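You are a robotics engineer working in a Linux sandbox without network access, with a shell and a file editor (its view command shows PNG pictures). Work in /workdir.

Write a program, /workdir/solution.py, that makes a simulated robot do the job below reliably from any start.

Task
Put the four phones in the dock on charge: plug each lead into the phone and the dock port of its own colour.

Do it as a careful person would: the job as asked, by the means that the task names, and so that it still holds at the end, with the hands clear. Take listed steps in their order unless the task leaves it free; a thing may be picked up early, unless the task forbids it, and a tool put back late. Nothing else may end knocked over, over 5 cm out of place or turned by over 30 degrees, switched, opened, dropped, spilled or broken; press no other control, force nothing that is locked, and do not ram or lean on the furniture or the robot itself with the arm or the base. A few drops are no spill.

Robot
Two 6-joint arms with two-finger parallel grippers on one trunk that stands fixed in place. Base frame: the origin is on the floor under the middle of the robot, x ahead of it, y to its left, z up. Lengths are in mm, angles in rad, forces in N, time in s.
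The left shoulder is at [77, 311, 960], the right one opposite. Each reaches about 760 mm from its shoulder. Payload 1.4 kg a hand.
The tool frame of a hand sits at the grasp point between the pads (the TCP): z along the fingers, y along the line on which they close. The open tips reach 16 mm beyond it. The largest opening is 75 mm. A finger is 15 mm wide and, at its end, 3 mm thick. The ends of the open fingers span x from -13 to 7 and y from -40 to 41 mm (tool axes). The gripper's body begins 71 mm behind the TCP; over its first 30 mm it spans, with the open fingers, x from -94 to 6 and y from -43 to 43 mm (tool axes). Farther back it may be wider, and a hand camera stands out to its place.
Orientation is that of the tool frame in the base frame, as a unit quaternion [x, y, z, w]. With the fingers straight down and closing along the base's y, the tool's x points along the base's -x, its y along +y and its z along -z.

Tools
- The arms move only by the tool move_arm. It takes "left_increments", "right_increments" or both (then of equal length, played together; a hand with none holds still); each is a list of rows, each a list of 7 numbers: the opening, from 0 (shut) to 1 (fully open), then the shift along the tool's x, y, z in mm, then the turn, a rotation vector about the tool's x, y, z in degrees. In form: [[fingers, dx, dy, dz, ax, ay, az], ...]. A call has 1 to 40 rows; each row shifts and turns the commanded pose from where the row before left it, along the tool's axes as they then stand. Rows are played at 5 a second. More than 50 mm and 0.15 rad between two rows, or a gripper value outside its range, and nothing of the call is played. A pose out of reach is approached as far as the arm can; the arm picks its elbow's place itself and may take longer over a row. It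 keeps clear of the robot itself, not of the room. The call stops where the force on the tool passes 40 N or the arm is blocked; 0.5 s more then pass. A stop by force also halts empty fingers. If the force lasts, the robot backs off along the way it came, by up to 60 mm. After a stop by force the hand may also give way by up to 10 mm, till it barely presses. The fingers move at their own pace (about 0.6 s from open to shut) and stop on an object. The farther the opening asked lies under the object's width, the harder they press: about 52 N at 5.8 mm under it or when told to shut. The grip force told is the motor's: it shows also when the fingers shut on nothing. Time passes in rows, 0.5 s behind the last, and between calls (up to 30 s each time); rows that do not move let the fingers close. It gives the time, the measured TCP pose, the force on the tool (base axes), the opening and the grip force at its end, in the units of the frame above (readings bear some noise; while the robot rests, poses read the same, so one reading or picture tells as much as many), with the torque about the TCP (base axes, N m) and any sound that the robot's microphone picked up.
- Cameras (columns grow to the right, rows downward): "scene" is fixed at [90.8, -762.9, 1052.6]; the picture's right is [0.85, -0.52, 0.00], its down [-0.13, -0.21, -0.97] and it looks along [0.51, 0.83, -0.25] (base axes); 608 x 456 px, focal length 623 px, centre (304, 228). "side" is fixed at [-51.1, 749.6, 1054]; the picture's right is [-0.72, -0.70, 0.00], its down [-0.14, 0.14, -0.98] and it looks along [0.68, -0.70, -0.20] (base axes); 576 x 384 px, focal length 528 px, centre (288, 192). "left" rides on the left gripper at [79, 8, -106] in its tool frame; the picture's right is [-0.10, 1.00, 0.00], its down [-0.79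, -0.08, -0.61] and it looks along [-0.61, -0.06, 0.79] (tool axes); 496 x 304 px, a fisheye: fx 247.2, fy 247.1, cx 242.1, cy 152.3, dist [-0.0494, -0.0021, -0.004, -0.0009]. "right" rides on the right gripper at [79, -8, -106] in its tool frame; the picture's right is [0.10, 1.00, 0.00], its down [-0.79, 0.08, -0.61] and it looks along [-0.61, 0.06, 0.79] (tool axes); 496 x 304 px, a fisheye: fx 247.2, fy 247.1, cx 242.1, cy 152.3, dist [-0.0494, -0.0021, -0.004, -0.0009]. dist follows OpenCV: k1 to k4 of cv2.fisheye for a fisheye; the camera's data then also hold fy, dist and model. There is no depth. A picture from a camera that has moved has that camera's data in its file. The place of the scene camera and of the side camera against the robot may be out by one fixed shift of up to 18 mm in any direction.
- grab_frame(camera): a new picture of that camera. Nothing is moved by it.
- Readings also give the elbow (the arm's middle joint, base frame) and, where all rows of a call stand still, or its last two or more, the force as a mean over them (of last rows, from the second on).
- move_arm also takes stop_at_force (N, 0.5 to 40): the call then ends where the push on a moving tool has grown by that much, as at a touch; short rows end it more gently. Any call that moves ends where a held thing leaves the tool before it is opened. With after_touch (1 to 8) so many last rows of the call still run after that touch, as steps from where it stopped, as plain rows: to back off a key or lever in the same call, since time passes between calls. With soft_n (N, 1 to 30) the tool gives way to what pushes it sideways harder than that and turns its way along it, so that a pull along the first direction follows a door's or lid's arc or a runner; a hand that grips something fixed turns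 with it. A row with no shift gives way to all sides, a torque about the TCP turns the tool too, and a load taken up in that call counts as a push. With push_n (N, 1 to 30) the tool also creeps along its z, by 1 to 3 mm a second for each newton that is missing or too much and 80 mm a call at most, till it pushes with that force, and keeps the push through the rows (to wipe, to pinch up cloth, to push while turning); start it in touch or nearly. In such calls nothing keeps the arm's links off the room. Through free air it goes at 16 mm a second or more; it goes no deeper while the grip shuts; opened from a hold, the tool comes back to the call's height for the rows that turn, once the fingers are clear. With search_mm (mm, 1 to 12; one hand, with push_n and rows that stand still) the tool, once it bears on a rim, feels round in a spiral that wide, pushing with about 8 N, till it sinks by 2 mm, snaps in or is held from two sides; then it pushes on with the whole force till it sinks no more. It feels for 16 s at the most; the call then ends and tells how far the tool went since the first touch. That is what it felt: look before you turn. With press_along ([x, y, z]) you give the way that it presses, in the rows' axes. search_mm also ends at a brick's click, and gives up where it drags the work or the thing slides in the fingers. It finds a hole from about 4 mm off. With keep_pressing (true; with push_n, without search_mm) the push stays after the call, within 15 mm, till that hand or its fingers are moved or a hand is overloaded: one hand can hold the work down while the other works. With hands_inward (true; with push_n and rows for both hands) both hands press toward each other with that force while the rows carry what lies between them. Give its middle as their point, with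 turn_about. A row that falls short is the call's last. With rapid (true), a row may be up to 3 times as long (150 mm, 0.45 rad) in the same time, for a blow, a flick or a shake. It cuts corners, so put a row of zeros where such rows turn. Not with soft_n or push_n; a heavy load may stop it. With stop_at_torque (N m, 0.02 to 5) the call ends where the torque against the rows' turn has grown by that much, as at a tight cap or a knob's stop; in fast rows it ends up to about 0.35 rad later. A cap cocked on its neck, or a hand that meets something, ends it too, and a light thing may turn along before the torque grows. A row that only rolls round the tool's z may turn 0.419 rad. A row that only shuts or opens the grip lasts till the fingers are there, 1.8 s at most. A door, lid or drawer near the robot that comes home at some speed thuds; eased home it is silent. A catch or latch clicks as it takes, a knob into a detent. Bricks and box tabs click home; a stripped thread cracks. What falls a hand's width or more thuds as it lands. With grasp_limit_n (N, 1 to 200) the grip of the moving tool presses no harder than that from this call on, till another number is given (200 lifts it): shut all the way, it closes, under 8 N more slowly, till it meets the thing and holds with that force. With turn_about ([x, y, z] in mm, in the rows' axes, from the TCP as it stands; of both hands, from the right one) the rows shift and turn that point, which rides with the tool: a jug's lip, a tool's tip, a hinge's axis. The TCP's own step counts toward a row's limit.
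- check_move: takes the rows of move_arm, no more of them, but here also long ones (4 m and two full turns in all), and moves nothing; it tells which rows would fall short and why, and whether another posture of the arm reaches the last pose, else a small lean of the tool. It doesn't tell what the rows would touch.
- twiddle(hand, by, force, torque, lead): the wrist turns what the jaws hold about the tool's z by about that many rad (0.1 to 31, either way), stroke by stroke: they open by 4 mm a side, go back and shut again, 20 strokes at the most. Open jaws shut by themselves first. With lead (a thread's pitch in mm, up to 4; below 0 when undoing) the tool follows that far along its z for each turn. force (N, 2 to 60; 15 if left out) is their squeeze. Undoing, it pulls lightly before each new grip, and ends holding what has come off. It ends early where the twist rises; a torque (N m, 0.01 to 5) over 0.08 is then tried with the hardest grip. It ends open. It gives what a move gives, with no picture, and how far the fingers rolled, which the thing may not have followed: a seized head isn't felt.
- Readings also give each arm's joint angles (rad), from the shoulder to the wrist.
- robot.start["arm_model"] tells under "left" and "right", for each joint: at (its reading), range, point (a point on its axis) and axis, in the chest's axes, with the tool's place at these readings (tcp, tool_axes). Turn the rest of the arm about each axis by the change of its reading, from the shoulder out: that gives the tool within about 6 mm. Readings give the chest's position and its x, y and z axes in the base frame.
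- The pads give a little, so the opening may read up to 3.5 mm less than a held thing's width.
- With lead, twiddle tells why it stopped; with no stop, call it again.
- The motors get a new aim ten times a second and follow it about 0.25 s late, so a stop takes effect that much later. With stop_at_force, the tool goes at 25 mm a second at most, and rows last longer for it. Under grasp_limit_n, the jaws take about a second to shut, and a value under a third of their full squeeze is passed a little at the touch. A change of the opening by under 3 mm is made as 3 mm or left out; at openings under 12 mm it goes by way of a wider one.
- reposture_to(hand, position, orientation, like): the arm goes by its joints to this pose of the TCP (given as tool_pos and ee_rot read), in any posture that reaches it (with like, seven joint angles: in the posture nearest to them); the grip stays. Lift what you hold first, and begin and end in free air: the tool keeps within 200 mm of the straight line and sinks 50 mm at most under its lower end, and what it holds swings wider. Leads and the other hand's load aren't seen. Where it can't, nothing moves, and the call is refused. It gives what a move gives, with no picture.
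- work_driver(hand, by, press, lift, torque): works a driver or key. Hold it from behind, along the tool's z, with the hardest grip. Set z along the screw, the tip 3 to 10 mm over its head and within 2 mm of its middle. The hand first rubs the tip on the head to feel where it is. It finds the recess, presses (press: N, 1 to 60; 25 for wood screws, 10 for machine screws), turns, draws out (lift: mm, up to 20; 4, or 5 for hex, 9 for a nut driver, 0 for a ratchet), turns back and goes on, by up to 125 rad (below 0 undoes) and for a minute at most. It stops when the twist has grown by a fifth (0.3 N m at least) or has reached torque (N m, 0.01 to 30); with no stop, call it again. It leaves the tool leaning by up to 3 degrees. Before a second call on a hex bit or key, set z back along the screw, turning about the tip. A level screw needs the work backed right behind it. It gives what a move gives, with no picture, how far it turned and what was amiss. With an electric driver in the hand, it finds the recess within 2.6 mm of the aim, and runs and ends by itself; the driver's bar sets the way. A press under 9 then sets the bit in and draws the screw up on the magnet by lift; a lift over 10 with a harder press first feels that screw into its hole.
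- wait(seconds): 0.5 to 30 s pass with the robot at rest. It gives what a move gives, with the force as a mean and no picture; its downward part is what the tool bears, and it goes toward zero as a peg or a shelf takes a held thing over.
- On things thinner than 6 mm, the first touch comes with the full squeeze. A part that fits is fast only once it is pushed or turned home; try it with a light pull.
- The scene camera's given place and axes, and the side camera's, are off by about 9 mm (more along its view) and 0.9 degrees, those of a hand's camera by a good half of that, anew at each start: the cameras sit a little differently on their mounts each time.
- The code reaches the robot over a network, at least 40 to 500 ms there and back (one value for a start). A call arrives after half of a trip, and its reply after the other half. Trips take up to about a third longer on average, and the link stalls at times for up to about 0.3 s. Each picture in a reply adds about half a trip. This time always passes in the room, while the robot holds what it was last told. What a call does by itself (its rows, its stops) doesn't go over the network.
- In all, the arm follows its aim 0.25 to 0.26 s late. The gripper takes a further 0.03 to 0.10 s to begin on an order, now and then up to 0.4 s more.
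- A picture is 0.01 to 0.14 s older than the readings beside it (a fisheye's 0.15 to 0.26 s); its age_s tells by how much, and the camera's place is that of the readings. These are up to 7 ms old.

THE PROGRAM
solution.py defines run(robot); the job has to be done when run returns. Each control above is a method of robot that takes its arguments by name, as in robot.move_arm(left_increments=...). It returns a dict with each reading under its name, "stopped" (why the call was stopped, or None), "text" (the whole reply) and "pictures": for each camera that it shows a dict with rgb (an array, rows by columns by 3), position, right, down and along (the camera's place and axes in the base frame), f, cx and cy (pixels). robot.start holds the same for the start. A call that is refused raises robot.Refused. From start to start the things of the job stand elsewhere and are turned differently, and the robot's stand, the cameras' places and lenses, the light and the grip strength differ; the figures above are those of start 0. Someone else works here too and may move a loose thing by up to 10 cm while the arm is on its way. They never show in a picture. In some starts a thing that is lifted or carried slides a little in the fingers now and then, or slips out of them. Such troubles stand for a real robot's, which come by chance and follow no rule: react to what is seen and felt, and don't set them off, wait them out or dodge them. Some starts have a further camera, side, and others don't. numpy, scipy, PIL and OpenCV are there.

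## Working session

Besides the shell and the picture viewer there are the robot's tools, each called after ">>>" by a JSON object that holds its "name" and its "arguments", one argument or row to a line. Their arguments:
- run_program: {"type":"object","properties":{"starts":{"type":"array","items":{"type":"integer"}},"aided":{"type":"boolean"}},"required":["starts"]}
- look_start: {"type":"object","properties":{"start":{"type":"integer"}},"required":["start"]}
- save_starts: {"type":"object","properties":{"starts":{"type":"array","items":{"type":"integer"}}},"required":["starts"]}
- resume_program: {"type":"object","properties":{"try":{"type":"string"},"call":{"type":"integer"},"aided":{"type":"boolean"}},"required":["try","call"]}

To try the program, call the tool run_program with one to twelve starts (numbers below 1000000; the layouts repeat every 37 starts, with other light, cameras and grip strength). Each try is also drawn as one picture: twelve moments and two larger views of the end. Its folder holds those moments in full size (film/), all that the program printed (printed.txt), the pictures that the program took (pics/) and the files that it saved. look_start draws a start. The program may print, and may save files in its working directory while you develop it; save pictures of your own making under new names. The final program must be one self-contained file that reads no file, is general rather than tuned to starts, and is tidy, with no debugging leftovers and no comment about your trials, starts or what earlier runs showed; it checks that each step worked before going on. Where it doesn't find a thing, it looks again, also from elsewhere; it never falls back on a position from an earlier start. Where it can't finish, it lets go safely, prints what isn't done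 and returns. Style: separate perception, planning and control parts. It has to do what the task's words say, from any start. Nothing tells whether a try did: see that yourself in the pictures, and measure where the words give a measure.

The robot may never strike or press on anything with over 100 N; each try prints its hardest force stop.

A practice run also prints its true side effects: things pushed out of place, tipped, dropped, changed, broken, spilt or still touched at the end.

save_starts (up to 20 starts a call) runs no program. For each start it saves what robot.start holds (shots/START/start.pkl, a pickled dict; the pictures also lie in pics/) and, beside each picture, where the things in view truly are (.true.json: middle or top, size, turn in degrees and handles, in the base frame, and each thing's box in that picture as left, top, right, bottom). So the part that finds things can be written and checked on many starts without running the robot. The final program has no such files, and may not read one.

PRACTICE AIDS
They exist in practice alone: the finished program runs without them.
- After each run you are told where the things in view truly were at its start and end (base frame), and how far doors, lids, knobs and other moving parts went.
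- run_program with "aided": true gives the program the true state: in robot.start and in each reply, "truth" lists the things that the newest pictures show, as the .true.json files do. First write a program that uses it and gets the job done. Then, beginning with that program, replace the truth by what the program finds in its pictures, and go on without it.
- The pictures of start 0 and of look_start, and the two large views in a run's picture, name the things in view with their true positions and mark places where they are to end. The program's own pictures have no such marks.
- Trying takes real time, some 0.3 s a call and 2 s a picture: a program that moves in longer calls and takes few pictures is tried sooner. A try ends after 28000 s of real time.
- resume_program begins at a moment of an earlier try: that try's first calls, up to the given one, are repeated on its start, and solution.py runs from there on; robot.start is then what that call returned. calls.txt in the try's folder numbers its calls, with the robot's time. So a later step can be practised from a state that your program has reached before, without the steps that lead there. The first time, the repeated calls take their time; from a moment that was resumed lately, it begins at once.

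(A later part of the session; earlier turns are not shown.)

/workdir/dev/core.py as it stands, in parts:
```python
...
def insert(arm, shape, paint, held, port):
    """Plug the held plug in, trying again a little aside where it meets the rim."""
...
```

```bash
cd /workdir; cat src/e_control.py
```

```text
# ======================================================================================
# Control
# ======================================================================================

HOLD_FORCE = 25.0
# Force and pitch of the pushes on a plug, one after another; the last ones rock a plug that jams.
PUSHES = ((4, 0), (10, 0), (14, 0), (17, 0), (20, 0), (22, 0), (20, 4), (20, -4), (22, 8), (22, -8), (24, 0))
# A tip that has not gone on into its port at this force stands on the rim.
ENTRY_FORCE = 17
AIM_OFFSETS = ((0, -0.3), (0, -1.0), (0, 1.5), (0, -2.4), (1.5, -0.3), (-1.5, -0.3))
# A hand that touches the bench lies about this much higher than the camera makes it.
TOUCH_HEIGHT = 1.0


class Arm:
    """One arm with its gripper and camera, moved by true hand poses in the dock frame."""

    def __init__(self, robot, side, dock):
        self.robot, self.side, self.dock = robot, side, dock
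        self.sign = 1 if side == "left" else -1
        self.chain = Chain(robot.start, side)
        self.calibration = Calibration(self.chain, level(0, 0, BENCH_HEIGHT))
        self.partner = self.sighting = self.load = self.braced = None
        self.opening = FULL_OPENING
        self.note(robot.start)
        self.command = self.read
        self.mount = self.given_mount = invert(self.read) @ Picture(robot.start["pictures"][side]).read_pose

    def note(self, reply):
        tool = frame(Rotation.from_quat(reply[self.side + "_ee_rot"]).as_matrix(), reply[self.side + "_tool_pos"])
        self.read = tool @ frame(origin=TIP_CORNER)
        self.angles = self.chain.inverse(self.read, np.array(reply[self.side + "_joint angles"])[Chain.JOINTS])[0]
        self.width = reply[self.side + "_gripper_width"]
        self.force = np.array(reply[self.side + "_force"])
        self.heard_snap = "snap" in reply["text"]

    @property
    def hand(self):
        return self.calibration.hand(self.angles)

    @property
    def shoulder(self):
        return carry(invert(self.calibration.dock), self.chain.points[0])

    @property
    def camera(self):
        return self.hand @ self.mount

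    def reading_for(self, hand):
        return self.chain.forward(self.calibration.angles(hand, self.angles)[0])[0]

    def rows_through(self, readings, speed=None):
        """Rows that ease from pose to pose; without a speed, one long row for each."""
        rows, to_tool, angles = [], frame(origin=-TIP_CORNER), self.chain.inverse(self.command, self.angles)[0]
        for start, end in zip([self.command] + readings, readings):
            move = untwist(invert(start @ to_tool) @ end @ to_tool)
            before, angles = angles, self.chain.inverse(end, angles)[0]
            length = max(np.linalg.norm(move[:3]), 6 * np.linalg.norm(move[3:]), 300 * np.abs(angles - before).max())
            count = 1 + int(8 * length / speed) if speed else 1
            shift = move[:3]
            for share in np.diff(-np.cos(np.linspace(0, np.pi, count + 1)) / 2):
                rows.append([self.opening / FULL_OPENING, *(share * shift).tolist(), *(share * move[3:]).tolist()])
                shift = shift @ twist([0, 0, 0, *share * move[3:]])[:3, :3]
        return rows

    def play(self, readings, speed=60, rest=2):
        """Send the arm through poses as its motors read them, then let it come to rest."""
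        rows = self.rows_through(readings, speed) + [[self.opening / FULL_OPENING] + [0.0] * 6] * rest
        for first in range(0, len(rows), 40):
            before = self.read
            reply = self.robot.move_arm(**{self.side + "_increments": rows[first:first + 40]})
            self.note(reply)
            moved = untwist(invert(before) @ self.read)
            self.calibration.travel(np.linalg.norm(moved[:3]) + 3 * np.linalg.norm(moved[3:]))
            if reply["stopped"]:
                self.partner.note(reply)
                self.partner.command = self.partner.read
            if reply["stopped"] or "out of reach" in reply["text"]:
                self.command = self.read
                raise Trouble(f"the {self.side} arm was held up")
        if readings:
            self.command = readings[-1]

    def move(self, *hands, speed=100):
        """Go through poses in free air; part of the lag that is left is allowed for from then on."""
        self.play([self.reading_for(hand) for hand in hands], speed, rest=4)
        self.command = shifted(self.command, (self.read[:3, 3] - self.command[:3, 3]) / 2)

    def rise(self):
        """Lift a low hand straight up, leaning it otherwise on the way if the arm needs that."""
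        if self.hand[2, 3] < TRAVEL_HEIGHT - 10:
            tops = [at_height(self.hand, TRAVEL_HEIGHT) @ twist([0, 0, 0, 0, turn, 0]) for turn in (0, 10, -10, 20, -20)]
            self.move(next((top for top in tops if self.can_reach(top)), tops[0]), speed=230)

    def fly(self, hand, opening):
        """Go up, across and down to a pose; the fingers open wide only well above the things."""
        if opening > self.opening + 10:
            self.rise()
        self.opening = opening
        self.move(*route(self.hand, hand), speed=230)

    def spans(self, hand):
        """Whether the joints get to a pose with the elbow still bent and none at its end."""
        angles, miss = self.calibration.angles(hand, self.angles)
        return miss < 0.5 and angles[2] > 0.3 and np.abs(angles[:, None] - self.chain.limits).min() > 0.06

    def can_reach(self, *hands):
        """Whether the arm gets through these poses without meeting the robot itself."""
        if not all(self.spans(hand) for hand in hands):
            return False
        rows = self.rows_through([self.reading_for(hand) for hand in hands])
        return "fall short" not in self.robot.check_move(**{self.side + "_increments": rows})["text"]

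    def fly_near(self, hand):
        """Go with open fingers to a high pose, or as near to it as the arm gets with ease."""
        self.rise()
        easy = (self.shoulder + (330, -self.sign * 40, 0) - hand[:3, 3]) * (1, 1, 0)
        for share, lean in sorted(itertools.product(np.arange(0, 1, 0.08), range(0, 31, 3)), key=lambda way: way[0] + way[1] / 40):
            nearer = shifted(hand, share * easy) @ twist([0, 0, 0, 0, -lean, 0])
            if self.spans(shifted(nearer, (20, 0, 0))) and self.can_reach(*route(self.hand, nearer)):
                return self.fly(nearer, FULL_OPENING)
        raise Trouble(f"the {self.side} arm has no way to go")

    def brace(self):
        """Before bearing on something, note the command and by how much the joints trail it."""
        self.braced = self.command, self.chain.inverse(self.command, self.angles)[0] - self.angles

    def press(self, hand, force, point=(0, 0, 0)):
        """Bear with a force at a point of the hand, which is to have this pose under it.

        The joints are springs: each is aimed on by its unloaded lag and by its share of the load.
        """
        force = self.calibration.dock[:3, :3] @ force
        load = self.chain.forward(self.angles)[1].T @ np.r_[force, np.cross(self.read[:3, :3] @ point, force)]
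        aim = self.calibration.angles(hand, self.angles)[0] + self.braced[1] + load / Chain.STIFFNESS
        self.play([self.chain.forward(aim)[0]])

    def ease_off(self, shift):
        """If the arm bears on something, take it back to where it was braced, and on by a shift."""
        if self.braced:
            command, self.braced = self.braced[0], None
            self.calibration.loosen_dock(1.5)
            self.play([shifted(command, self.calibration.dock[:3, :3] @ shift)], speed=50)

    def set_opening(self, opening):
        self.opening, self.load = opening, None
        self.play([], rest=3)

    def settle(self, hand, point=(0, 0, 0), tolerance=(1.0, 1.0, 1.0), tries=5):
        """Work off the joints' lag until a point of the hand is where this pose puts it."""
        for _ in range(tries):
            miss = carry(hand, point) - carry(self.hand, point)
            if np.all(np.abs(miss) < tolerance) and np.linalg.norm(untwist(invert(hand) @ self.hand)[3:]) < 1.2:
                return True
            self.play([self.reading_for(hand) @ invert(self.read) @ self.command], rest=1)
        return False

    def photograph(self):
        picture = Picture(self.robot.grab_frame(camera=self.side)["pictures"][self.side])
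        picture.hide_fingers(invert(self.mount), self.width)
        if self.load is not None:
            picture.hide(carry(invert(self.mount), self.load))
        return picture

    def look(self, play=0.5):
        """Take a picture; if it shows the dock, learn from it where the hand is."""
        self.calibration.loosen(play)
        picture, hand = self.photograph(), self.hand
        self.sighting = fit_dock(picture, hand, self.mount, self.calibration.doubt(self.angles),
                                 self.dock.paints, self.dock.plug_boxes())
        if self.sighting:
            self.calibration.absorb(self.angles, hand @ twist(self.sighting.values), self.sighting.information)
        return picture


def locate_dock(arm):
    """Find the dock and where the camera sits on the hand, and calibrate the arm on both."""
    pictures = []
    for x, y, z, yaw, tilt in ((330, 90, 200, 0, 15), (330, -20, 220, 0, 20), (380, 120, 200, -10, 25), (300, 200, 240, -15, 10)):
        arm.calibration = Calibration(arm.chain, level(0, 0, BENCH_HEIGHT))
        arm.fly_near(hand_pose((x, arm.sign * y, z), arm.sign * yaw, tilt))
        found = search_dock(arm.photograph(), arm.read @ arm.mount)
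        if found is None:
            continue
        arm.calibration = Calibration(arm.chain, found[0])
        mount = None
        while mount is None and len(pictures) < 6:
            arm.fly_near(hand_pose((20 - 15 * len(pictures), arm.sign * (300 + 20 * len(pictures)), 130), 0, 0))
            pictures.append(arm.photograph())
            mount = find_camera_mount(pictures, arm.given_mount)
        if mount is None:
            break
        arm.mount, arm.dock.paints = mount, found[1]
        sightings = 0
        for x, y, z, yaw, tilt in ((-30, 100, 150, 0, 5), (-20, 30, 130, 0, 15), (-10, 60, 105, 20, 25), (-15, 190, 105, -25, 10)):
            arm.fly_near(hand_pose((x, arm.sign * y, z), arm.sign * yaw, tilt))
            arm.look()
            sightings += arm.sighting is not None
        if sightings >= 3 and arm.sighting:
            return
        pictures = pictures[-1:]
    raise Trouble(f"the {arm.side} camera did not find the dock")


def park(arm):
    """Take the load off the hand, lift it straight up and take it aside."""
    arm.ease_off(2 * X_AXIS)
    aside = hand_pose((20, arm.sign * 300, 150), 0, 5)
    if apart(arm.hand, aside) > 20:
        arm.fly_near(aside)


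def touch_bench(arm, hand):
    """Lower the fingertips from a little above this pose till they stand lightly on the bench."""
    above = shifted(hand, 6 * Z_AXIS)
    arm.move(above, speed=60)
    arm.settle(above)
    lag, free = invert(arm.read) @ arm.command, arm.force[2]
    for height in np.arange(2.0, -15, -2.0):
        before = arm.hand[2, 3]
        arm.play([arm.reading_for(shifted(hand, height * Z_AXIS)) @ lag], rest=1)
        behind, sunk, push = arm.hand[2, 3] - height, before - arm.hand[2, 3], arm.force[2] - free
        if (behind > 2.6 and sunk < 1.2) or (behind > 1 and push > 10):
            if push > 8:
                arm.play([arm.reading_for(at_height(hand, arm.hand[2, 3] - 0.5)) @ lag], rest=1)
            return
    raise Trouble("the fingers did not meet the bench")


def pick_up(arm, grip, paint):
    """Take a lying plug from just above it. Returns its pose in the hand."""
    shape, pose = grip.plug.shape, grip.plug.pose
    hand = level(*carry(pose, -2.5 * X_AXIS) - pose[:3, 3]) @ grip.hand
    for tries_left in (2, 1, 0):
        touch_bench(arm, hand)
        picture = arm.look()
        pose = at_height(pose, arm.hand[2, 3] - TOUCH_HEIGHT + shape.height / 2)
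        refined = refine_plug(picture, arm.camera, shape, paint, pose)
        if refined is not None:
            pose = refined
        elif paint_shown(picture, arm.camera, shape, paint, pose) < 0.5:
            raise Trouble("the plug is not between the fingers")
        hand = hand_at(at_height(grip_site(pose, shape), 0), grip.tilt)
        miss = carry(invert(grip_site(pose, shape)), arm.hand[:3, 3])
        if (abs(miss[0]) < 2 and abs(miss[1]) < 3) or not tries_left:
            break
        arm.move(at_height(arm.hand, 6), speed=60)
    flat = invert(arm.hand) @ level(*arm.hand[:3, 3], heading(arm.hand))
    held = flat @ level(shape.length - 4 - miss[0], 0, shape.height / 2 - TOUCH_HEIGHT)
    close_on(arm, shape, held)
    return held


def close_on(arm, shape, held):
    """Shut the fingers on a plug; open them again unless they feel its width."""
    opening = arm.opening
    arm.set_opening(0)
    width = arm.width
    if abs(width - (shape.width - 1.2)) > 1.8:
        arm.set_opening(opening)
        raise Trouble(f"the grip closed to {width:.1f} mm on the {shape.name} plug")
    arm.load = plug_hull(shape, held)


def put_down(arm, way):
    """Set down what the fingers hold at the end of a way, and lift them clear of it."""
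    try:
        arm.move(*way[:-1], at_height(way[-1], 8))
        touch_bench(arm, way[-1])
    finally:
        arm.set_opening(arm.width + 10)
        arm.move(at_height(arm.hand, HOVER_HEIGHT))


def pull_cord(arm, site, length, paint):
    """Pinch a cord and draw it along the bench towards the robot."""
    arm.fly(hand_at(at_height(site, HOVER_HEIGHT), CORD_TILT), CORD_OPENING)
    site = BenchMap(arm.look(), arm.camera, arm.dock.boxes(), site[:3, 3], 50).cord_near(paint, site)
    if site is None:
        raise Trouble("the cord is not where it was")
    hand = hand_at(site, CORD_TILT)
    touch_bench(arm, hand)
    arm.set_opening(0)
    put_down(arm, [shifted(hand, (x, 0, z)) for x, z in ((0, CORD_HEIGHT), (-length, CORD_HEIGHT), (-length, 0))])


def check_hold(arm, shape):
    if arm.width < shape.width - 4:
        raise Trouble("the plug slipped out of the fingers")


def sight_dock(arm):
    """A picture that shows the dock where it is expected."""
    for play in (0.5, 2.0):
        picture = arm.look(play)
        if arm.sighting:
            return picture
    raise Trouble("the dock is not where it was")


def examine_plug(arm, shape, paint, held, port):
    """The pose that a plug has in the hand now, after it was taken as held."""
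    check_hold(arm, shape)
    now = find_held_plug(arm.look(), arm.mount, shape, paint, held)
    if now is None:
        raise Trouble("the plug does not show between the fingers")
    if np.linalg.norm(untwist(invert(held) @ now)[3:]) > 15 or not can_plug_in(arm, shape, now, port):
        raise Trouble("the plug has tipped in the fingers")
    arm.load = plug_hull(shape, now)
    return now


def hold_dock(arm, port_y):
    """Press the dock down with shut fingers, so that it stays put while a plug is pushed in."""
    hand = next((pose for pose in hold_poses(arm, port_y) if arm.can_reach(*route(arm.hand, pose))), None)
    if hand is None:
        raise Trouble("the other hand cannot reach the dock to hold it")
    above = shifted(hand, 16 * Z_AXIS)
    arm.fly(above, 0)
    arm.look()
    arm.settle(above, tolerance=(3, 1, 3))
    arm.brace()
    for share in (0, 0.5, 1):
        arm.press(at_height(hand, min(RAIL_TOP, arm.hand[2, 3])), -share * HOLD_FORCE * Z_AXIS)
    if arm.force[2] < HOLD_FORCE / 3:
        raise Trouble("the holding hand does not bear on the dock")


def line_up(arm, shape, held, aim):
    """Bring the tip of the held plug onto the axis of a port, then just before it."""
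    gap = max(5.0, -carry(arm.hand @ held, shape.tip * X_AXIS)[0])
    arm.move(*(before_port(aim, shape, distance) @ invert(held) for distance in (gap, 5.0)), speed=60)
    sight_dock(arm)
    goal = before_port(aim, shape, 2.0) @ invert(held)
    for _ in range(6):
        arm.settle(goal, carry(held, shape.tip * X_AXIS), (1.0, 0.4, 0.4), tries=3)
        check_hold(arm, shape)
        sight_dock(arm)
        miss = untwist(invert(aim) @ arm.hand @ held @ level(shape.tip + 2.0, 0, 0))
        if np.all(np.abs(miss) < (1.5, 0.6, 0.7, 1.5, 1.5, 1.5)):
            break


def push_in(arm, shape, held, aim):
    """Push a plug along its port with growing force till it snaps home, then take the force off.

    Returns whether its tip went into the port.
    """
    tip = carry(held, shape.tip * X_AXIS)
    calibration = copy.deepcopy(arm.calibration)
    depths = [carry(invert(aim) @ arm.hand, tip)[0]]
    entered = depths[0] > 1
    arm.brace()
    with contextlib.suppress(Trouble):
        for force, pitch in PUSHES:
            ahead = np.clip(depths[-1] + 1, 0, shape.tip)
            arm.press(aim @ twist([0, 0, 0, 0, pitch, 0]) @ level(ahead - shape.tip, 0, 0) @ invert(held), force * X_AXIS, tip)
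            if arm.heard_snap:
                break
            arm.look(1.5)
            if arm.sighting:
                depths.append(carry(invert(aim) @ arm.hand, tip)[0])
                entered |= depths[-1] > min(max(depths[1], 0) + 1.2, 4)
                if force >= ENTRY_FORCE and not entered:
                    break
    if arm.heard_snap:
        entered, depths[1:] = True, [shape.tip]
    arm.calibration = calibration
    # The joints' friction leaves the fingers a little high when the load comes off.
    arm.ease_off((depths[-1] - depths[0] if entered else -1, 0, -2))
    return entered


def insert(arm, shape, paint, held, port):
    """Plug the held plug in, trying again a little aside where it meets the rim."""
    plain_view = arm.hand
    for y, z in AIM_OFFSETS:
        aim = shifted(port, (0, y, z))
        now = examine_plug(arm, shape, paint, held, port)
        line_up(arm, shape, now, aim)
        if push_in(arm, shape, now, aim):
            return
        arm.move(before_port(aim, shape, 5) @ invert(now), plain_view, speed=60)
        arm.settle(plain_view, tolerance=(3, 5, 3), tries=2)
    raise Trouble("the plug would not go in")


def grasp_in_port(arm, shape, pose):
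    """Take hold of a plug that stands part way in its port. Returns its pose in the hand."""
    held = holding(shape, GRIP_TILTS[shape][-1])
    hand = pose @ invert(held)
    for height in (60, 14):
        arm.fly(shifted(hand, height * Z_AXIS), shape.width + 8)
        arm.look()
    sight_dock(arm)
    arm.move(hand, speed=60)
    arm.settle(hand)
    close_on(arm, shape, held)
    return held
```

```bash
cd /workdir; cat src/f_job.py; cat dev/harness.py; cat dev/log.sh dev/full.sh dev/build.sh
```

```text
# ======================================================================================
# The job
# ======================================================================================

SLOT_ORDER = (1, 0, 2, 3)
ROUNDS, TRIES_A_ROUND = 3, 6
HOME_TOLERANCE = 2.0


class Job:
    """Each arm plugs in the leads on its side while the other holds the dock."""

    def __init__(self, robot):
        self.dock = Dock()
        self.left, self.right = Arm(robot, "left", self.dock), Arm(robot, "right", self.dock)
        self.left.partner, self.right.partner = self.right, self.left
        self.plugged = set()

    def arms_for(self, slot):
        return (self.left, self.right) if DOCK_PORTS_Y[slot] > 0 else (self.right, self.left)

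    def loose(self, slot):
        return [shape for shape in (WIDE, SLIM) if (slot, shape) not in self.plugged]

    def get_ready(self):
        self.right.fly_near(hand_pose((330, -400, 230), 0, 10))
        self.find_dock()

    def find_dock(self):
        for arm in (self.left, self.right):
            locate_dock(arm)
            park(arm)

    def look_for_lead(self, arm, slot, known, target=None):
        """Bring what is known of a lead's lying plugs up to date; target is the one under the hand."""
        picture, paint = arm.look(), self.dock.paints[slot]
        middle, radius = (target.pose[:3, 3], 70) if target else (arm.camera[:3, 3] + 100 * X_AXIS, 220)
        seen = find_plugs(picture, arm.camera, BenchMap(picture, arm.camera, self.dock.boxes(), middle, radius), paint)
        for shape, plug in list(known.items()):
            if any(apart(plug.pose, other.pose) < 12 for other in seen.values()):
                del known[shape]
            elif plug is target and paint_shown(picture, arm.camera, shape, paint, plug.pose) < 0.5:
                del known[shape]
            elif plug is target:
                seen.pop(shape, None)
        known.update(seen)

    def best_grip(self, arm, slot, known, fussy):
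        """The plug next to the dock goes first: the other then trails clear of the dock's corner."""
        plugs = sorted((known[shape] for shape in self.loose(slot) if shape in known), key=lambda plug: abs(plug.pose[1, 3]))
        self.dock.occupied -= {(slot, plug.shape) for plug in plugs}
        ways = [(plug, port_pose(slot, plug.shape)) for plug in plugs]
        if len(plugs) == len(self.loose(slot)):
            ways += [(plug, None) for plug in plugs]
        return next(filter(None, (plan_grip(arm, plug, self.dock.paints[slot], port, fussy) for plug, port in ways)), None)

    def approach_plug(self, arm, slot, fussy):
        """Find a loose plug of a lead and hover over it. Returns the grip, or None, and the plugs seen."""
        loose, known = set(self.loose(slot)), {}
        for pose in survey_poses(arm.sign, DOCK_PORTS_Y[slot], len(loose) == 1):
            arm.fly_near(pose)
            self.look_for_lead(arm, slot, known)
            for _ in range(4):
                grip = self.best_grip(arm, slot, known, fussy)
                if grip is None:
                    break
                if apart(arm.hand, shifted(grip.hand, HOVER_HEIGHT * Z_AXIS)) < 12 and arm.opening < grip.opening + 1:
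                    return grip, known
                arm.fly(shifted(grip.hand, HOVER_HEIGHT * Z_AXIS), grip.opening)
                self.look_for_lead(arm, slot, known, grip.plug)
            if loose <= set(known):
                break
        return None, known

    def draw_nearer(self, arm, slot, known):
        """Draw a lead that lies out of reach nearer by its cord. Returns whether there was a way to."""
        for plug in known.values() if len(self.loose(slot)) == 2 else ():
            pull = plan_pull(arm, plug, self.dock.paints[slot])
            if pull:
                pull_cord(arm, *pull, self.dock.paints[slot])
                return True
        return False

    def let_go_in_port(self, slot, shape):
        arm, helper = self.arms_for(slot)
        self.dock.occupied.add((slot, shape))
        arm.set_opening(shape.width + 8)
        park(helper)
        arm.move(shifted(arm.hand, HOVER_HEIGHT * Z_AXIS), speed=60)

    def plug_in(self, slot, shape, held):
        arm, helper = self.arms_for(slot)
        port = port_pose(slot, shape)
        try:
            arm.move(*plan_carry(arm, shape, held, port))
            check_hold(arm, shape)
            hold_dock(helper, port[1, 3])
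            insert(arm, shape, self.dock.paints[slot], held, port)
        except Trouble:
            if arm.width > 2:
                put_down(arm, plan_rest(arm, shape, held, port))
            raise
        self.let_go_in_port(slot, shape)

    def push_home(self, slot, shape, out):
        """Push a plug home that stands out of its port by this much."""
        arm, helper = self.arms_for(slot)
        port = port_pose(slot, shape)
        hold_dock(helper, port[1, 3])
        try:
            push_in(arm, shape, grasp_in_port(arm, shape, shifted(port, -out * X_AXIS)), port)
        finally:
            self.let_go_in_port(slot, shape)

    def stand_out(self, slot, shape):
        """Look how far a plug stands out of its port; None if it is not seen in the port."""
        arm, port = self.arms_for(slot)[0], port_pose(slot, shape)
        outs = []
        for pose in port_views(arm.sign, port[1, 3]):
            arm.fly_near(pose)
            picture = arm.look()
            if arm.sighting:
                out = find_seated_plug(picture, invert(arm.sighting.pose), shape, self.dock.paints[slot], port)
                outs += [] if out is None else [out]
            if outs and min(outs) < HOME_TOLERANCE:
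                break
        return min(outs, default=None)

    def verify(self, slot, shape):
        """See whether a plug is home, and push it home if it stands out."""
        self.plugged.discard((slot, shape))
        out = self.stand_out(slot, shape)
        if out is not None and out >= HOME_TOLERANCE:
            self.push_home(slot, shape, out)
            out = self.stand_out(slot, shape)
        if out is not None and out < HOME_TOLERANCE:
            self.plugged.add((slot, shape))

    def recover(self):
        """Bring both hands clear, and find the dock anew if it has moved."""
        for arm in (self.left, self.right):
            park(arm)
        self.left.fly_near(hand_pose((-30, 100, 150), 0, 5))
        dock = self.left.calibration.dock
        self.left.look(2.0)
        park(self.left)
        if self.left.sighting is None or apart(dock, self.left.calibration.dock) > 5:
            self.find_dock()

    @contextlib.contextmanager
    def attempt(self, slot):
        """Tell of a step on a lead that goes wrong, and get ready to go on."""
        try:
            yield
        except Trouble as trouble:
            print(f"The {COLOURS[self.dock.paints[slot]]} lead: {trouble}.")
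            self.recover()

    def connect(self, slot, fussy):
        """Plug in both ends of a lead, as far as that can be done now."""
        arm, helper = self.arms_for(slot)
        park(helper)
        for _ in range(TRIES_A_ROUND):
            if not self.loose(slot):
                return
            with self.attempt(slot):
                grip, known = self.approach_plug(arm, slot, fussy)
                if grip is None:
                    if self.draw_nearer(arm, slot, known):
                        continue
                    return
                shape, held = grip.plug.shape, pick_up(arm, grip, self.dock.paints[slot])
                if grip.tilt in GRIP_TILTS[shape]:
                    self.plug_in(slot, shape, held)
                    self.verify(slot, shape)
                else:
                    put_down(arm, plan_rest(arm, shape, held, port_pose(slot, shape)))

    def work(self):
        self.get_ready()
        for round_number in range(ROUNDS):
            for slot in SLOT_ORDER:
                if self.loose(slot):
                    self.connect(slot, fussy=round_number < ROUNDS - 1)
            for slot, shape in sorted(self.dock.occupied):
                with self.attempt(slot):
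                    park(self.arms_for(slot)[1])
                    self.verify(slot, shape)
            if len(self.plugged) == 8:
                return

    def finish(self):
        """Take the hands clear and tell what is left undone."""
        for arm in (self.left, self.right):
            with contextlib.suppress(Trouble):
                park(arm)
        for slot in range(4):
            lead = f"the {COLOURS[self.dock.paints[slot]]} lead" if self.dock.paints else f"lead {slot + 1}"
            for shape in self.loose(slot):
                print(f"Not done: the {shape.name} plug of {lead} is not in its port.")


def run(robot):
    job = Job(robot)
    try:
        job.work()
    except Trouble as trouble:
        print(f"Giving up: {trouble}.")
    job.finish()
"""dev only: wraps the robot and the program's steps to log them"""
import sys,pickle,time,traceback,functools
sys.path.insert(0,'/workdir/dev')
import core
from core import *
np.set_printoptions(precision=1,suppress=True,linewidth=220)
OUT=[None]; SPY=[None]; KEEP=[True]
def P(*a):
    if OUT[0] is None: OUT[0]=open('out.txt','w')
    print(*a,file=OUT[0],flush=True)
class Spy:
    def __init__(s,robot):
        s.robot=robot; s.start=robot.start; s.Refused=robot.Refused; s.n=0; s.T={}; s.last=robot.start; s.upd(robot.start); s.t0=time.time(); s.pics=0; SPY[0]=s
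    def upd(s,r):
        for t in r.get('truth',[]): s.T[t['name']]=t
    def __getattr__(s,name):
        f=getattr(s.robot,name)
        def g(**k):
            r=f(**k); s.n+=1; s.upd(r)
            if 'left_tool_pos' in r: s.last=r
            if r.get('stopped') or 'out of reach' in r['text'] and name=='move_arm': P('   !!',s.n,r.get('stopped'),[l for l in r['text'].split('\n') if 'reach' in l])
            if name=='check_move' and 'fall short' in r['text']: P('      check',s.n,r['text'][:160].replace('\n',' '))
            if name=='move_arm':
                for l in r['text'].split('\n'):
                    if 'sound' in l or 'heard' in l: P('      ',s.n,l[:120])
            return r
        return g
    def show(s,name):
        t=s.T.get(name); d=s.T.get('charging dock')
        if not t or not d: return None
        D=level(*d['centre'][:2],720,d['yaw']+90)@level(-72,0,0)
        return carry(invert(D),t['centre']).round(0),round((t.get('yaw',0)-d['yaw']+180)%360-180),t.get('tilt')
def dump(name,obj):
    pickle.dump(obj,open(name+'.pkl','wb'))
def keep(arm,picture,tag,**more):
    dump('%03d_%s'%(arm.robot.n,tag),dict(data=picture.data,hand=arm.hand,mount=arm.mount,width=arm.width,read=arm.read,angles=arm.angles,truth=dict(arm.robot.T),dock=arm.calibration.dock,paints=arm.dock.paints,occupied=[(s,h.name) for s,h in arm.dock.occupied],load=arm.load,doubt=arm.calibration.doubt(arm.angles),**more))
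_init=Picture.__init__
def init(self,data): _init(self,data); self.data=data
Picture.__init__=init
def pose6(T): return np.r_[T[:3,3],Rotation.from_matrix(T[:3,:3]).as_euler('ZYX',degrees=True)]
def hand6(H): return np.r_[H[:3,3],Rotation.from_matrix(H[:3,:3]@np.diag([-1,1,-1])).as_euler('ZYX',degrees=True)]
def freeze(name,job,**more):
    arms=[job.left,job.right]; r=arms[0].robot
    for a in arms: a.robot=None
    pl=job.plugged
    dump(name,dict(job=job,n=r.n,**more))
    for a in arms: a.robot=r
    P('frozen',name,'at call',r.n)
def thaw(path,spy):
    d=pickle.load(open(path,'rb')); j=d['job']
    for a in (j.left,j.right): a.robot=spy
    j.plugged,j.dock.occupied=({(s,WIDE if sh==WIDE else SLIM) for s,sh in S} for S in (j.plugged,j.dock.occupied))
    spy.n=d['n']; return d
def wrap(owner,name,after=None,before=None):
    if not hasattr(owner,name): return
    f=getattr(owner,name)
    @functools.wraps(f)
    def g(*a,**k):
        if before: before(*a,**k)
        try: r=f(*a,**k)
        except Trouble as e:
            if not getattr(e,'told',0): P(SPY[0].n,'TROUBLE in',name,e); e.told=1
            raise
        if after: after(r,*a,**k)
        return r
    setattr(owner,name,g)
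N=lambda:SPY[0].n
def lead_truth(paint): return {sh.name:SPY[0].show(f'{sh.name} {COLOURS[paint]} plug') for sh in (WIDE,SLIM)}
CTX={}
def instrument():
    look=Arm.look
    def look2(a,*x,**k):
        H=a.hand; p=look(a,*x,**k); CTX['jump']=untwist(invert(H)@a.hand)
        if KEEP[0]: keep(a,p,a.side,sighted=a.sighting is not None)
        CTX['sight']=a.sighting and (a.sighting.inliers,round(float(a.sighting.share),2))
        if np.abs(CTX['jump']).max()>4 or a.sighting is None: P('     look',N(),a.side,hand6(a.hand).round(0),CTX['jump'],CTX['sight'])
        return p
    Arm.look=look2
    fp=core.fit_plug
    def fp2(*a,**k):
        r=fp(*a,**k); CTX.setdefault('fits',[]).append(r); return r
    core.fit_plug=fp2
    def clear(*a,**k): CTX['fits']=[]
    def shares(): s=[round(float(f.share),2) for f,_ in CTX['fits']]; return s if len(s)<5 else (s[0],max(s))
    wrap(core,'locate_dock',lambda r,a:P(N(),'located',a.side,a.calibration.state[:10],untwist(invert(a.given_mount)@a.mount)[:3]))
    wrap(core,'find_plugs',lambda r,p,c,b,paint:P('  ',N(),'plugs',COLOURS[paint],[(s.name,pose6(l.pose)[:4].round(0),round(float(l.quality),2)) for s,l in r.items()]))
    wrap(core,'plan_grip',lambda r,a,pl,*x:P('  ',N(),'grip',pl.shape.name,r and (r.tilt,r.opening)))
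    wrap(core,'touch_bench',lambda r,a,h:P('  ',N(),'touch',hand6(a.hand),'aim',hand6(h)[:2],a.force))
    wrap(core,'pick_up',lambda r,a,g,paint:P(N(),'picked',g.plug.shape.name,'w',a.width,untwist(invert(holding(g.plug.shape,g.tilt))@r),shares()),clear)
    def tipinfo(a,shape,held,aim): return pose6(invert(aim)@a.hand@held@level(shape.tip,0,0))
    def tr(a,shape,aim):
        slot=int(np.argmin([abs(port_pose(k,shape)[1,3]-aim[1,3]) for k in range(4)]))
        return [SPY[0].show(f'{shape.name} {COLOURS[a.dock.paints[slot]]} plug')] if SPY[0].T else []
    wrap(core,'find_held_plug',lambda r,p,m,shape,paint,held:P('  ',N(),'in hand',None if r is None else untwist(invert(held)@r)[[0,2,4]],*([SPY[0].show(f'{shape.name} {COLOURS[paint]} plug')] if SPY[0].T else [])))
    wrap(core,'plan_carry',lambda r,a,shape,held,*x:P('  ',N(),'carry',[pose6(h@held)[:3].round(0) for h in r]))
    wrap(core,'hold_dock',lambda r,a,y:P(N(),'hold',hand6(a.hand),a.force))
    wrap(core,'line_up',lambda r,a,shape,held,aim:P('  ',N(),'lined up',tipinfo(a,shape,held,aim),CTX['sight'],a.force,*tr(a,shape,aim)))
    def prepush(a,shape,held,aim): CTX['push']=(shape,held,aim)
    def pushed(r,a,shape,held,aim): CTX['push']=None; P('  ',N(),'pushed',r,a.force,*tr(a,shape,aim))
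    wrap(core,'push_in',pushed,prepush)
    def looked(r,a,*x,**k):
        if CTX.get('push'):
            shape,held,aim=CTX['push']; P('      ',N(),'tip',tipinfo(a,shape,held,aim),'F',a.force,*tr(a,shape,aim))
    wrap(Arm,'look',looked)
    for n in ('insert','examine_plug','grasp_in_port','check_hold','sight_dock','close_on'): wrap(core,n)
    wrap(core,'put_down',lambda r,a,way:P(N(),'put down',hand6(way[-1])))
    wrap(core,'plan_pull',lambda r,*a:P(N(),'plan pull',r and (pose6(r[0])[:4],r[1])))
    wrap(core,'pull_cord',lambda r,a,site,l,paint:P(N(),'pulled',*([lead_truth(paint)] if SPY[0].T else [])))
    wrap(core,'find_seated_plug',lambda r,p,c,shape,paint,port:P(N(),'seated',shape.name,COLOURS[paint],r and round(r,1),shares(),*([lead_truth(paint)] if SPY[0].T else [])),clear)
    wrap(Job,'approach_plug'); wrap(Job,'get_ready'); wrap(Job,'recover',None,lambda j:(P('-- recover'),CTX.update(push=None)))
    wrap(Job,'connect',None,lambda j,slot,*a,**k:(P('== connect',slot,'t',round(time.time()-SPY[0].t0)),freeze('job%03d'%N(),j)))
    wrap(Job,'finish',lambda r,j:P('FINISHED',len(j.plugged),'calls',N(),'clock',SPY[0].last['clock']))
#!/bin/bash
# log.sh RUN [from to]: the short log
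grep -v "look \|touch\|  tip \| grip " /workdir/runs/$1/out.txt | sed 's/array//g; s/  */ /g; s/np.float64//g' | awk -v a=${2:-0} -v b=${3:-99999} '{n=$1+0; if(n>0)c=n; if(c>=a&&c<=b)print}' | cut -c1-${W:-170}
#!/bin/bash
sed 's/array//g; s/  */ /g; s/np.float64//g' /workdir/runs/$1/out.txt | awk -v a=${2:-0} -v b=${3:-99999} '{n=$1+0; if($1=="look"||$1=="check"||$1=="!!")n=$2+0; if(n>0)c=n; if(c>=a&&c<=b)print}' | cut -c1-${W:-190}
#!/bin/bash
cd /workdir; cat src/[a-z]_*.py > dev/core.py
```

```bash
cd /workdir; bash dev/build.sh; python -c "
import sys; sys.path.insert(0,'dev'); import core; print('ok')"; nproc
```

```text
ok
2
```

>>> {"name": "run_program", "arguments": {
  "starts": [1,3,5,17,29,32],
  "aided": true
}}

```text
start 1: the program ran to its end; ended at 754 s after 561 calls; force stops 0; side effects: none; picture: runs/023_start1/film.png
truly, at the start (base frame, mm): yellow lead middle [418.0, 466.0, 722.0]; wide yellow plug middle [506.0, 459.0, 724.0], turned -109.0 degrees; slim yellow plug middle [493.0, 419.0, 724.0], turned -109.0 degrees; purple lead middle [523.0, 345.0, 722.0]; wide purple plug middle [611.0, 342.0, 724.0], turned -106.0 degrees; slim purple plug middle [600.0, 301.0, 724.0], turned -106.0 degrees; green lead middle [495.0, -143.0, 722.0]; wide green plug middle [581.0, -158.0, 724.0], turned -114.0 degrees; slim green plug middle [565.0, -197.0, 724.0], turned -114.0 degrees; orange lead middle [439.0, -253.0, 722.0]; wide orange plug middle [520.0, -287.0, 724.0], turned -127.0 degrees; slim orange plug middle [495.0, -321.0, 724.0], turned -127.0 degrees; yellow phone middle [536.0, 197.0, 771.0], turned -87.0 degrees; purple phone middle [540.0, 115.0, 771.0], turned -87.0 degrees; green phone middle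 [543.0, 33.0, 771.0], turned -87.0 degrees; charging dock middle [545.0, 74.0, 749.0], turned -87.0 degrees
truly, at the end (base frame, mm): yellow lead middle [377.0, 214.0, 743.0]; wide yellow plug middle [460.0, 238.0, 742.0], turned -89.0 degrees; slim yellow plug middle [461.0, 197.0, 771.0], turned -89.0 degrees; purple lead middle [390.0, 182.0, 736.0]; wide purple plug middle [461.0, 282.0, 724.0], turned -45.0 degrees; slim purple plug middle [462.0, 116.0, 771.0], turned -89.0 degrees; green lead middle [436.0, 5.0, 740.0]; wide green plug middle [465.0, -8.0, 742.0], turned -89.0 degrees; slim green plug middle [464.0, 33.0, 771.0], turned -89.0 degrees; orange lead middle [386.0, -73.0, 747.0]; wide orange plug middle [466.0, -90.0, 742.0], turned -90.0 degrees; slim orange plug middle [466.0, -49.0, 771.0], turned -89.0 degrees; orange phone middle [548.0, -47.0, 771.0], turned -89.0 degrees; yellow phone middle [543.0, 198.0, 771.0], turned -89.0 degrees; curing lamp key middle [695.0, 340.0, 784.0], slid to -0.0 (shut 0.0, open 2.0); ultraviolet curing lamp middle [695.0, 380.0, 752.0], turned -90.0 degrees
truly, parts that move: curing lamp key slides from 0 (shut) to 2 (open) mm: -0 at the start, -0 to -0 on the way, -0 at the end
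Not done: the wide plug of the purple lead is not in its port.

start 3: the program ran to its end; ended at 914 s after 704 calls; force stops 1, the hardest at 51 N; side effects: none; picture: runs/023_start3/film.png
truly, at the start (base frame, mm): yellow lead middle [345.0, 436.0, 722.0]; wide yellow plug middle [424.0, 474.0, 724.0], turned -78.0 degrees; slim yellow plug middle [433.0, 433.0, 724.0], turned -78.0 degrees; purple lead middle [410.0, 351.0, 722.0]; wide purple plug middle [494.0, 377.0, 724.0], turned -86.0 degrees; slim purple plug middle [497.0, 336.0, 724.0], turned -86.0 degrees; green lead middle [414.0, -127.0, 722.0]; wide green plug middle [497.0, -98.0, 724.0], turned -85.0 degrees; slim green plug middle [502.0, -140.0, 724.0], turned -85.0 degrees; orange lead middle [282.0, -249.0, 722.0]; wide orange plug middle [346.0, -189.0, 724.0], turned -61.0 degrees; slim orange plug middle [367.0, -226.0, 724.0], turned -61.0 degrees; yellow phone middle [447.0, 245.0, 771.0], turned -93.0 degrees; orange phone middle [435.0, -1.0, 771.0], turned -93.0 degrees; purple phone middle [443.0, 163.0, 771.0], turned -93.0 degrees; green phone middle [439.0, 81.0, 771.0], turned -93.0 degrees
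truly, at the end (base frame, mm): yellow lead middle [293.0, 217.0, 743.0]; wide yellow plug middle [359.0, 172.0, 729.0], turned -153.0 degrees; slim yellow plug middle [360.0, 247.0, 770.0], turned -90.0 degrees; purple lead middle [277.0, 198.0, 727.0]; wide purple plug middle [361.0, 208.0, 742.0], turned -93.0 degrees; slim purple plug middle [330.0, 252.0, 724.0], turned -32.0 degrees; green lead middle [286.0, 106.0, 737.0]; wide green plug middle [311.0, 25.0, 724.0], turned -170.0 degrees; slim green plug middle [356.0, 84.0, 771.0], turned -92.0 degrees; orange lead middle [273.0, -15.0, 746.0]; wide orange plug middle [352.0, -38.0, 742.0], turned -93.0 degrees; slim orange plug middle [354.0, 2.0, 771.0], turned -92.0 degrees; yellow phone middle [443.0, 246.0, 771.0], turned -91.0 degrees; orange phone middle [436.0, -1.0, 771.0], turned -92.0 degrees; curing lamp key middle [595.0, 390.0, 784.0], slid to -0.0 (shut 0.0, open 2.0); ultraviolet curing lamp middle [595.0, 430.0, 752.0], turned -90.0 degrees
truly, parts that move: curing lamp key slides from 0 (shut) to 2 (open) mm: -0 at the start, -0 to -0 on the way, -0 at the end; ultrasonic bath lid turns from 0 (shut) to 100 (open) degrees: -0 at the start, -0 to -0 on the way, -0 at the end; bath start key slides from 0 (shut) to 2 (open) mm: -0 at the start, -0 to -0 on the way, -0 at the end
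The purple lead: the left arm was held up.
The purple lead: the grip closed to 14.9 mm on the slim plug.
The purple lead: the left arm was held up.
Not done: the wide plug of the yellow lead is not in its port.
Not done: the slim plug of the purple lead is not in its port.
Not done: the wide plug of the green lead is not in its port.

start 5: the program ran to its end; ended at 1045 s after 684 calls; force stops 0; side effects: none; picture: runs/023_start5/film.png
truly, at the start (base frame, mm): yellow lead middle [327.0, 364.0, 722.0]; wide yellow plug middle [392.0, 424.0, 724.0], turned -61.0 degrees; slim yellow plug middle [413.0, 387.0, 724.0], turned -61.0 degrees; purple lead middle [479.0, 288.0, 722.0]; wide purple plug middle [565.0, 308.0, 724.0], turned -91.0 degrees; slim purple plug middle [564.0, 266.0, 724.0], turned -91.0 degrees; green lead middle [543.0, -187.0, 723.0]; wide green plug middle [622.0, -152.0, 724.0], turned -77.0 degrees; slim green plug middle [632.0, -193.0, 724.0], turned -77.0 degrees; orange lead middle [464.0, -200.0, 722.0]; wide orange plug middle [550.0, -178.0, 724.0], turned -90.0 degrees; slim orange plug middle [550.0, -220.0, 724.0], turned -89.0 degrees; yellow phone middle [490.0, 177.0, 771.0], turned -91.0 degrees; purple phone middle [487.0, 95.0, 771.0], turned -91.0 degrees; charging dock middle [490.0, 54.0, 748.0], turned -91.0 degrees; green phone middle [485.0, 13.0, 771.0], turned -91.0 degrees
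truly, at the end (base frame, mm): yellow lead middle [325.0, 199.0, 743.0]; wide yellow plug middle [409.0, 220.0, 742.0], turned -92.0 degrees; slim yellow plug middle [409.0, 179.0, 771.0], turned -91.0 degrees; purple lead middle [393.0, 139.0, 726.0]; wide purple plug middle [407.0, 138.0, 742.0], turned -92.0 degrees; slim purple plug middle [420.0, 252.0, 724.0], turned -8.0 degrees; green lead middle [326.0, -17.0, 743.0]; wide green plug middle [403.0, -26.0, 742.0], turned -92.0 degrees; slim green plug middle [404.0, 14.0, 771.0], turned -91.0 degrees; orange lead middle [321.0, -89.0, 746.0]; wide orange plug middle [401.0, -108.0, 742.0], turned -92.0 degrees; slim orange plug middle [402.0, -68.0, 771.0], turned -91.0 degrees; yellow phone middle [491.0, 177.0, 771.0], turned -91.0 degrees; orange phone middle [484.0, -70.0, 771.0], turned -91.0 degrees; curing lamp key middle [645.0, 340.0, 784.0], slid to -0.0 (shut 0.0, open 2.0); ultraviolet curing lamp middle [645.0, 380.0, 752.0], turned -90.0 degrees
truly, parts that move: curing lamp key slides from 0 (shut) to 2 (open) mm: -0 at the start, -0 to -0 on the way, -0 at the end; new phone battery pull tab turns from -9 (shut) to 180 (open) degrees: -9 at the start, -9 to -9 on the way, -9 at the end
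The purple lead: the plug has tipped in the fingers.
Not done: the slim plug of the purple lead is not in its port.

start 17: the program ran to its end; ended at 1009 s after 829 calls; force stops 2, the hardest at 40 N; side effects: none; picture: runs/023_start17/film.png
truly, at the start (base frame, mm): yellow lead middle [421.0, 327.0, 722.0]; wide yellow plug middle [509.0, 338.0, 724.0], turned -97.0 degrees; slim yellow plug middle [504.0, 296.0, 724.0], turned -97.0 degrees; purple lead middle [483.0, 261.0, 722.0]; wide purple plug middle [571.0, 243.0, 724.0], turned -119.0 degrees; slim purple plug middle [551.0, 206.0, 724.0], turned -119.0 degrees; green lead middle [446.0, -300.0, 722.0]; wide green plug middle [531.0, -277.0, 724.0], turned -88.0 degrees; slim green plug middle [532.0, -319.0, 724.0], turned -88.0 degrees; orange lead middle [427.0, -418.0, 722.0]; wide orange plug middle [506.0, -380.0, 724.0], turned -78.0 degrees; slim orange plug middle [515.0, -421.0, 724.0], turned -78.0 degrees; orange phone middle [485.0, -164.0, 771.0], turned -86.0 degrees; green phone middle [480.0, -82.0, 771.0], turned -86.0 degrees; yellow phone middle [469.0, 82.0, 771.0], turned -86.0 degrees; purple phone middle [475.0, 0.0, 771.0], turned -86.0 degrees
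truly, at the end (base frame, mm): yellow lead middle [330.0, 90.0, 741.0]; wide yellow plug middle [411.0, 118.0, 742.0], turned -85.0 degrees; slim yellow plug middle [414.0, 77.0, 770.0], turned -86.0 degrees; purple lead middle [335.0, 9.0, 739.0]; wide purple plug middle [416.0, 37.0, 742.0], turned -87.0 degrees; slim purple plug middle [419.0, -3.0, 770.0], turned -85.0 degrees; green lead middle [346.0, -113.0, 745.0]; wide green plug middle [427.0, -126.0, 742.0], turned -89.0 degrees; slim green plug middle [424.0, -87.0, 771.0], turned -86.0 degrees; orange lead middle [346.0, -158.0, 740.0]; wide orange plug middle [410.0, -196.0, 724.0], turned -141.0 degrees; slim orange plug middle [429.0, -167.0, 771.0], turned -86.0 degrees; orange phone middle [512.0, -162.0, 771.0], turned -86.0 degrees; yellow phone middle [496.0, 83.0, 771.0], turned -86.0 degrees; curing lamp key middle [645.0, 240.0, 784.0], slid to -0.0 (shut 0.0, open 2.0); microfibre cloth middle [646.0, -377.0, 723.0], its own corners [[715.0, -444.0, 723.0], [711.0, -314.0, 725.0], [581.0, -313.0, 723.0], [585.0, -442.0, 723.0]], 100% lying open
truly, parts that move: curing lamp key slides from 0 (shut) to 2 (open) mm: -0 at the start, -0 to -0 on the way, -0 at the end
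The orange lead: the grip closed to 0.0 mm on the wide plug.
The orange lead: the grip closed to 0.0 mm on the wide plug.

start 29: the program ran to its end; ended at 760 s after 677 calls; force stops 1, the hardest at 40 N; side effects: none; picture: runs/023_start29/film.png
truly, at the start (base frame, mm): yellow lead middle [379.0, 390.0, 722.0]; wide yellow plug middle [466.0, 406.0, 724.0], turned -94.0 degrees; slim yellow plug middle [463.0, 364.0, 724.0], turned -94.0 degrees; purple lead middle [432.0, 286.0, 722.0]; wide purple plug middle [516.0, 313.0, 724.0], turned -86.0 degrees; slim purple plug middle [519.0, 271.0, 724.0], turned -86.0 degrees; green lead middle [351.0, -195.0, 722.0]; wide green plug middle [436.0, -171.0, 724.0], turned -88.0 degrees; slim green plug middle [438.0, -213.0, 724.0], turned -88.0 degrees; orange lead middle [309.0, -321.0, 722.0]; wide orange plug middle [389.0, -286.0, 724.0], turned -80.0 degrees; slim orange plug middle [397.0, -327.0, 724.0], turned -80.0 degrees; orange phone middle [410.0, -70.0, 771.0], turned -93.0 degrees; green phone middle [414.0, 11.0, 771.0], turned -93.0 degrees; purple phone middle [418.0, 93.0, 771.0], turned -93.0 degrees; charging dock middle [419.0, 52.0, 748.0], turned -93.0 degrees
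truly, at the end (base frame, mm): yellow lead middle [253.0, 205.0, 737.0]; wide yellow plug middle [331.0, 243.0, 730.0], turned -84.0 degrees; slim yellow plug middle [341.0, 179.0, 771.0], turned -93.0 degrees; purple lead middle [273.0, 171.0, 736.0]; wide purple plug middle [354.0, 265.0, 724.0], turned -51.0 degrees; slim purple plug middle [336.0, 98.0, 771.0], turned -93.0 degrees; green lead middle [256.0, 18.0, 735.0]; wide green plug middle [293.0, -61.0, 724.0], turned -158.0 degrees; slim green plug middle [332.0, 16.0, 771.0], turned -93.0 degrees; orange lead middle [249.0, -69.0, 735.0]; wide orange plug middle [267.0, -156.0, 724.0], turned -170.0 degrees; slim orange plug middle [328.0, -67.0, 771.0], turned -93.0 degrees; yellow phone middle [423.0, 175.0, 771.0], turned -93.0 degrees; orange phone middle [410.0, -71.0, 771.0], turned -93.0 degrees; curing lamp key middle [595.0, 340.0, 784.0], slid to -0.0 (shut 0.0, open 2.0); ultraviolet curing lamp middle [595.0, 380.0, 752.0], turned -90.0 degrees
truly, parts that move: curing lamp key slides from 0 (shut) to 2 (open) mm: -0 at the start, -0 to -0 on the way, -0 at the end
The yellow lead: the left arm was held up.
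Not done: the wide plug of the yellow lead is not in its port.
Not done: the wide plug of the purple lead is not in its port.
Not done: the wide plug of the green lead is not in its port.
Not done: the wide plug of the orange lead is not in its port.

start 32: the program ran to its end; ended at 966 s after 723 calls; force stops 1, the hardest at 40 N; side effects: none; picture: runs/023_start32/film.png
truly, at the start (base frame, mm): yellow lead middle [511.0, 428.0, 722.0]; wide yellow plug middle [596.0, 408.0, 724.0], turned -117.0 degrees; slim yellow plug middle [578.0, 370.0, 724.0], turned -117.0 degrees; purple lead middle [507.0, 308.0, 722.0]; wide purple plug middle [593.0, 328.0, 724.0], turned -91.0 degrees; slim purple plug middle [593.0, 286.0, 724.0], turned -91.0 degrees; green lead middle [440.0, -205.0, 722.0]; wide green plug middle [526.0, -183.0, 724.0], turned -89.0 degrees; slim green plug middle [526.0, -225.0, 724.0], turned -89.0 degrees; orange lead middle [491.0, -275.0, 722.0]; wide orange plug middle [578.0, -260.0, 724.0], turned -94.0 degrees; slim orange plug middle [575.0, -302.0, 724.0], turned -94.0 degrees; ultraviolet curing lamp plug middle [690.0, 608.0, 805.0], turned 0.0 degrees; ultraviolet curing lamp cord middle [686.0, 534.0, 732.0]
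truly, at the end (base frame, mm): yellow lead middle [341.0, 200.0, 742.0]; wide yellow plug middle [423.0, 227.0, 742.0], turned -85.0 degrees; slim yellow plug middle [427.0, 187.0, 771.0], turned -85.0 degrees; purple lead middle [415.0, 135.0, 726.0]; wide purple plug middle [430.0, 145.0, 742.0], turned -85.0 degrees; slim purple plug middle [425.0, 244.0, 724.0], turned 2.0 degrees; green lead middle [364.0, -8.0, 745.0]; wide green plug middle [445.0, -19.0, 742.0], turned -85.0 degrees; slim green plug middle [441.0, 22.0, 771.0], turned -84.0 degrees; orange lead middle [372.0, -93.0, 744.0]; wide orange plug middle [452.0, -100.0, 742.0], turned -85.0 degrees; slim orange plug middle [449.0, -60.0, 770.0], turned -85.0 degrees; yellow phone middle [509.0, 194.0, 771.0], turned -85.0 degrees; orange phone middle [531.0, -53.0, 771.0], turned -85.0 degrees; microfibre cloth middle [696.0, -277.0, 723.0], its own corners [[765.0, -344.0, 723.0], [761.0, -214.0, 725.0], [631.0, -213.0, 723.0], [635.0, -342.0, 723.0]], 100% lying open; curing lamp key middle [695.0, 340.0, 784.0], slid to -0.0 (shut 0.0, open 2.0)
truly, parts that move: curing lamp key slides from 0 (shut) to 2 (open) mm: -0 at the start, -0 to -0 on the way, -0 at the end
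Not done: the slim plug of the purple lead is not in its port.
```

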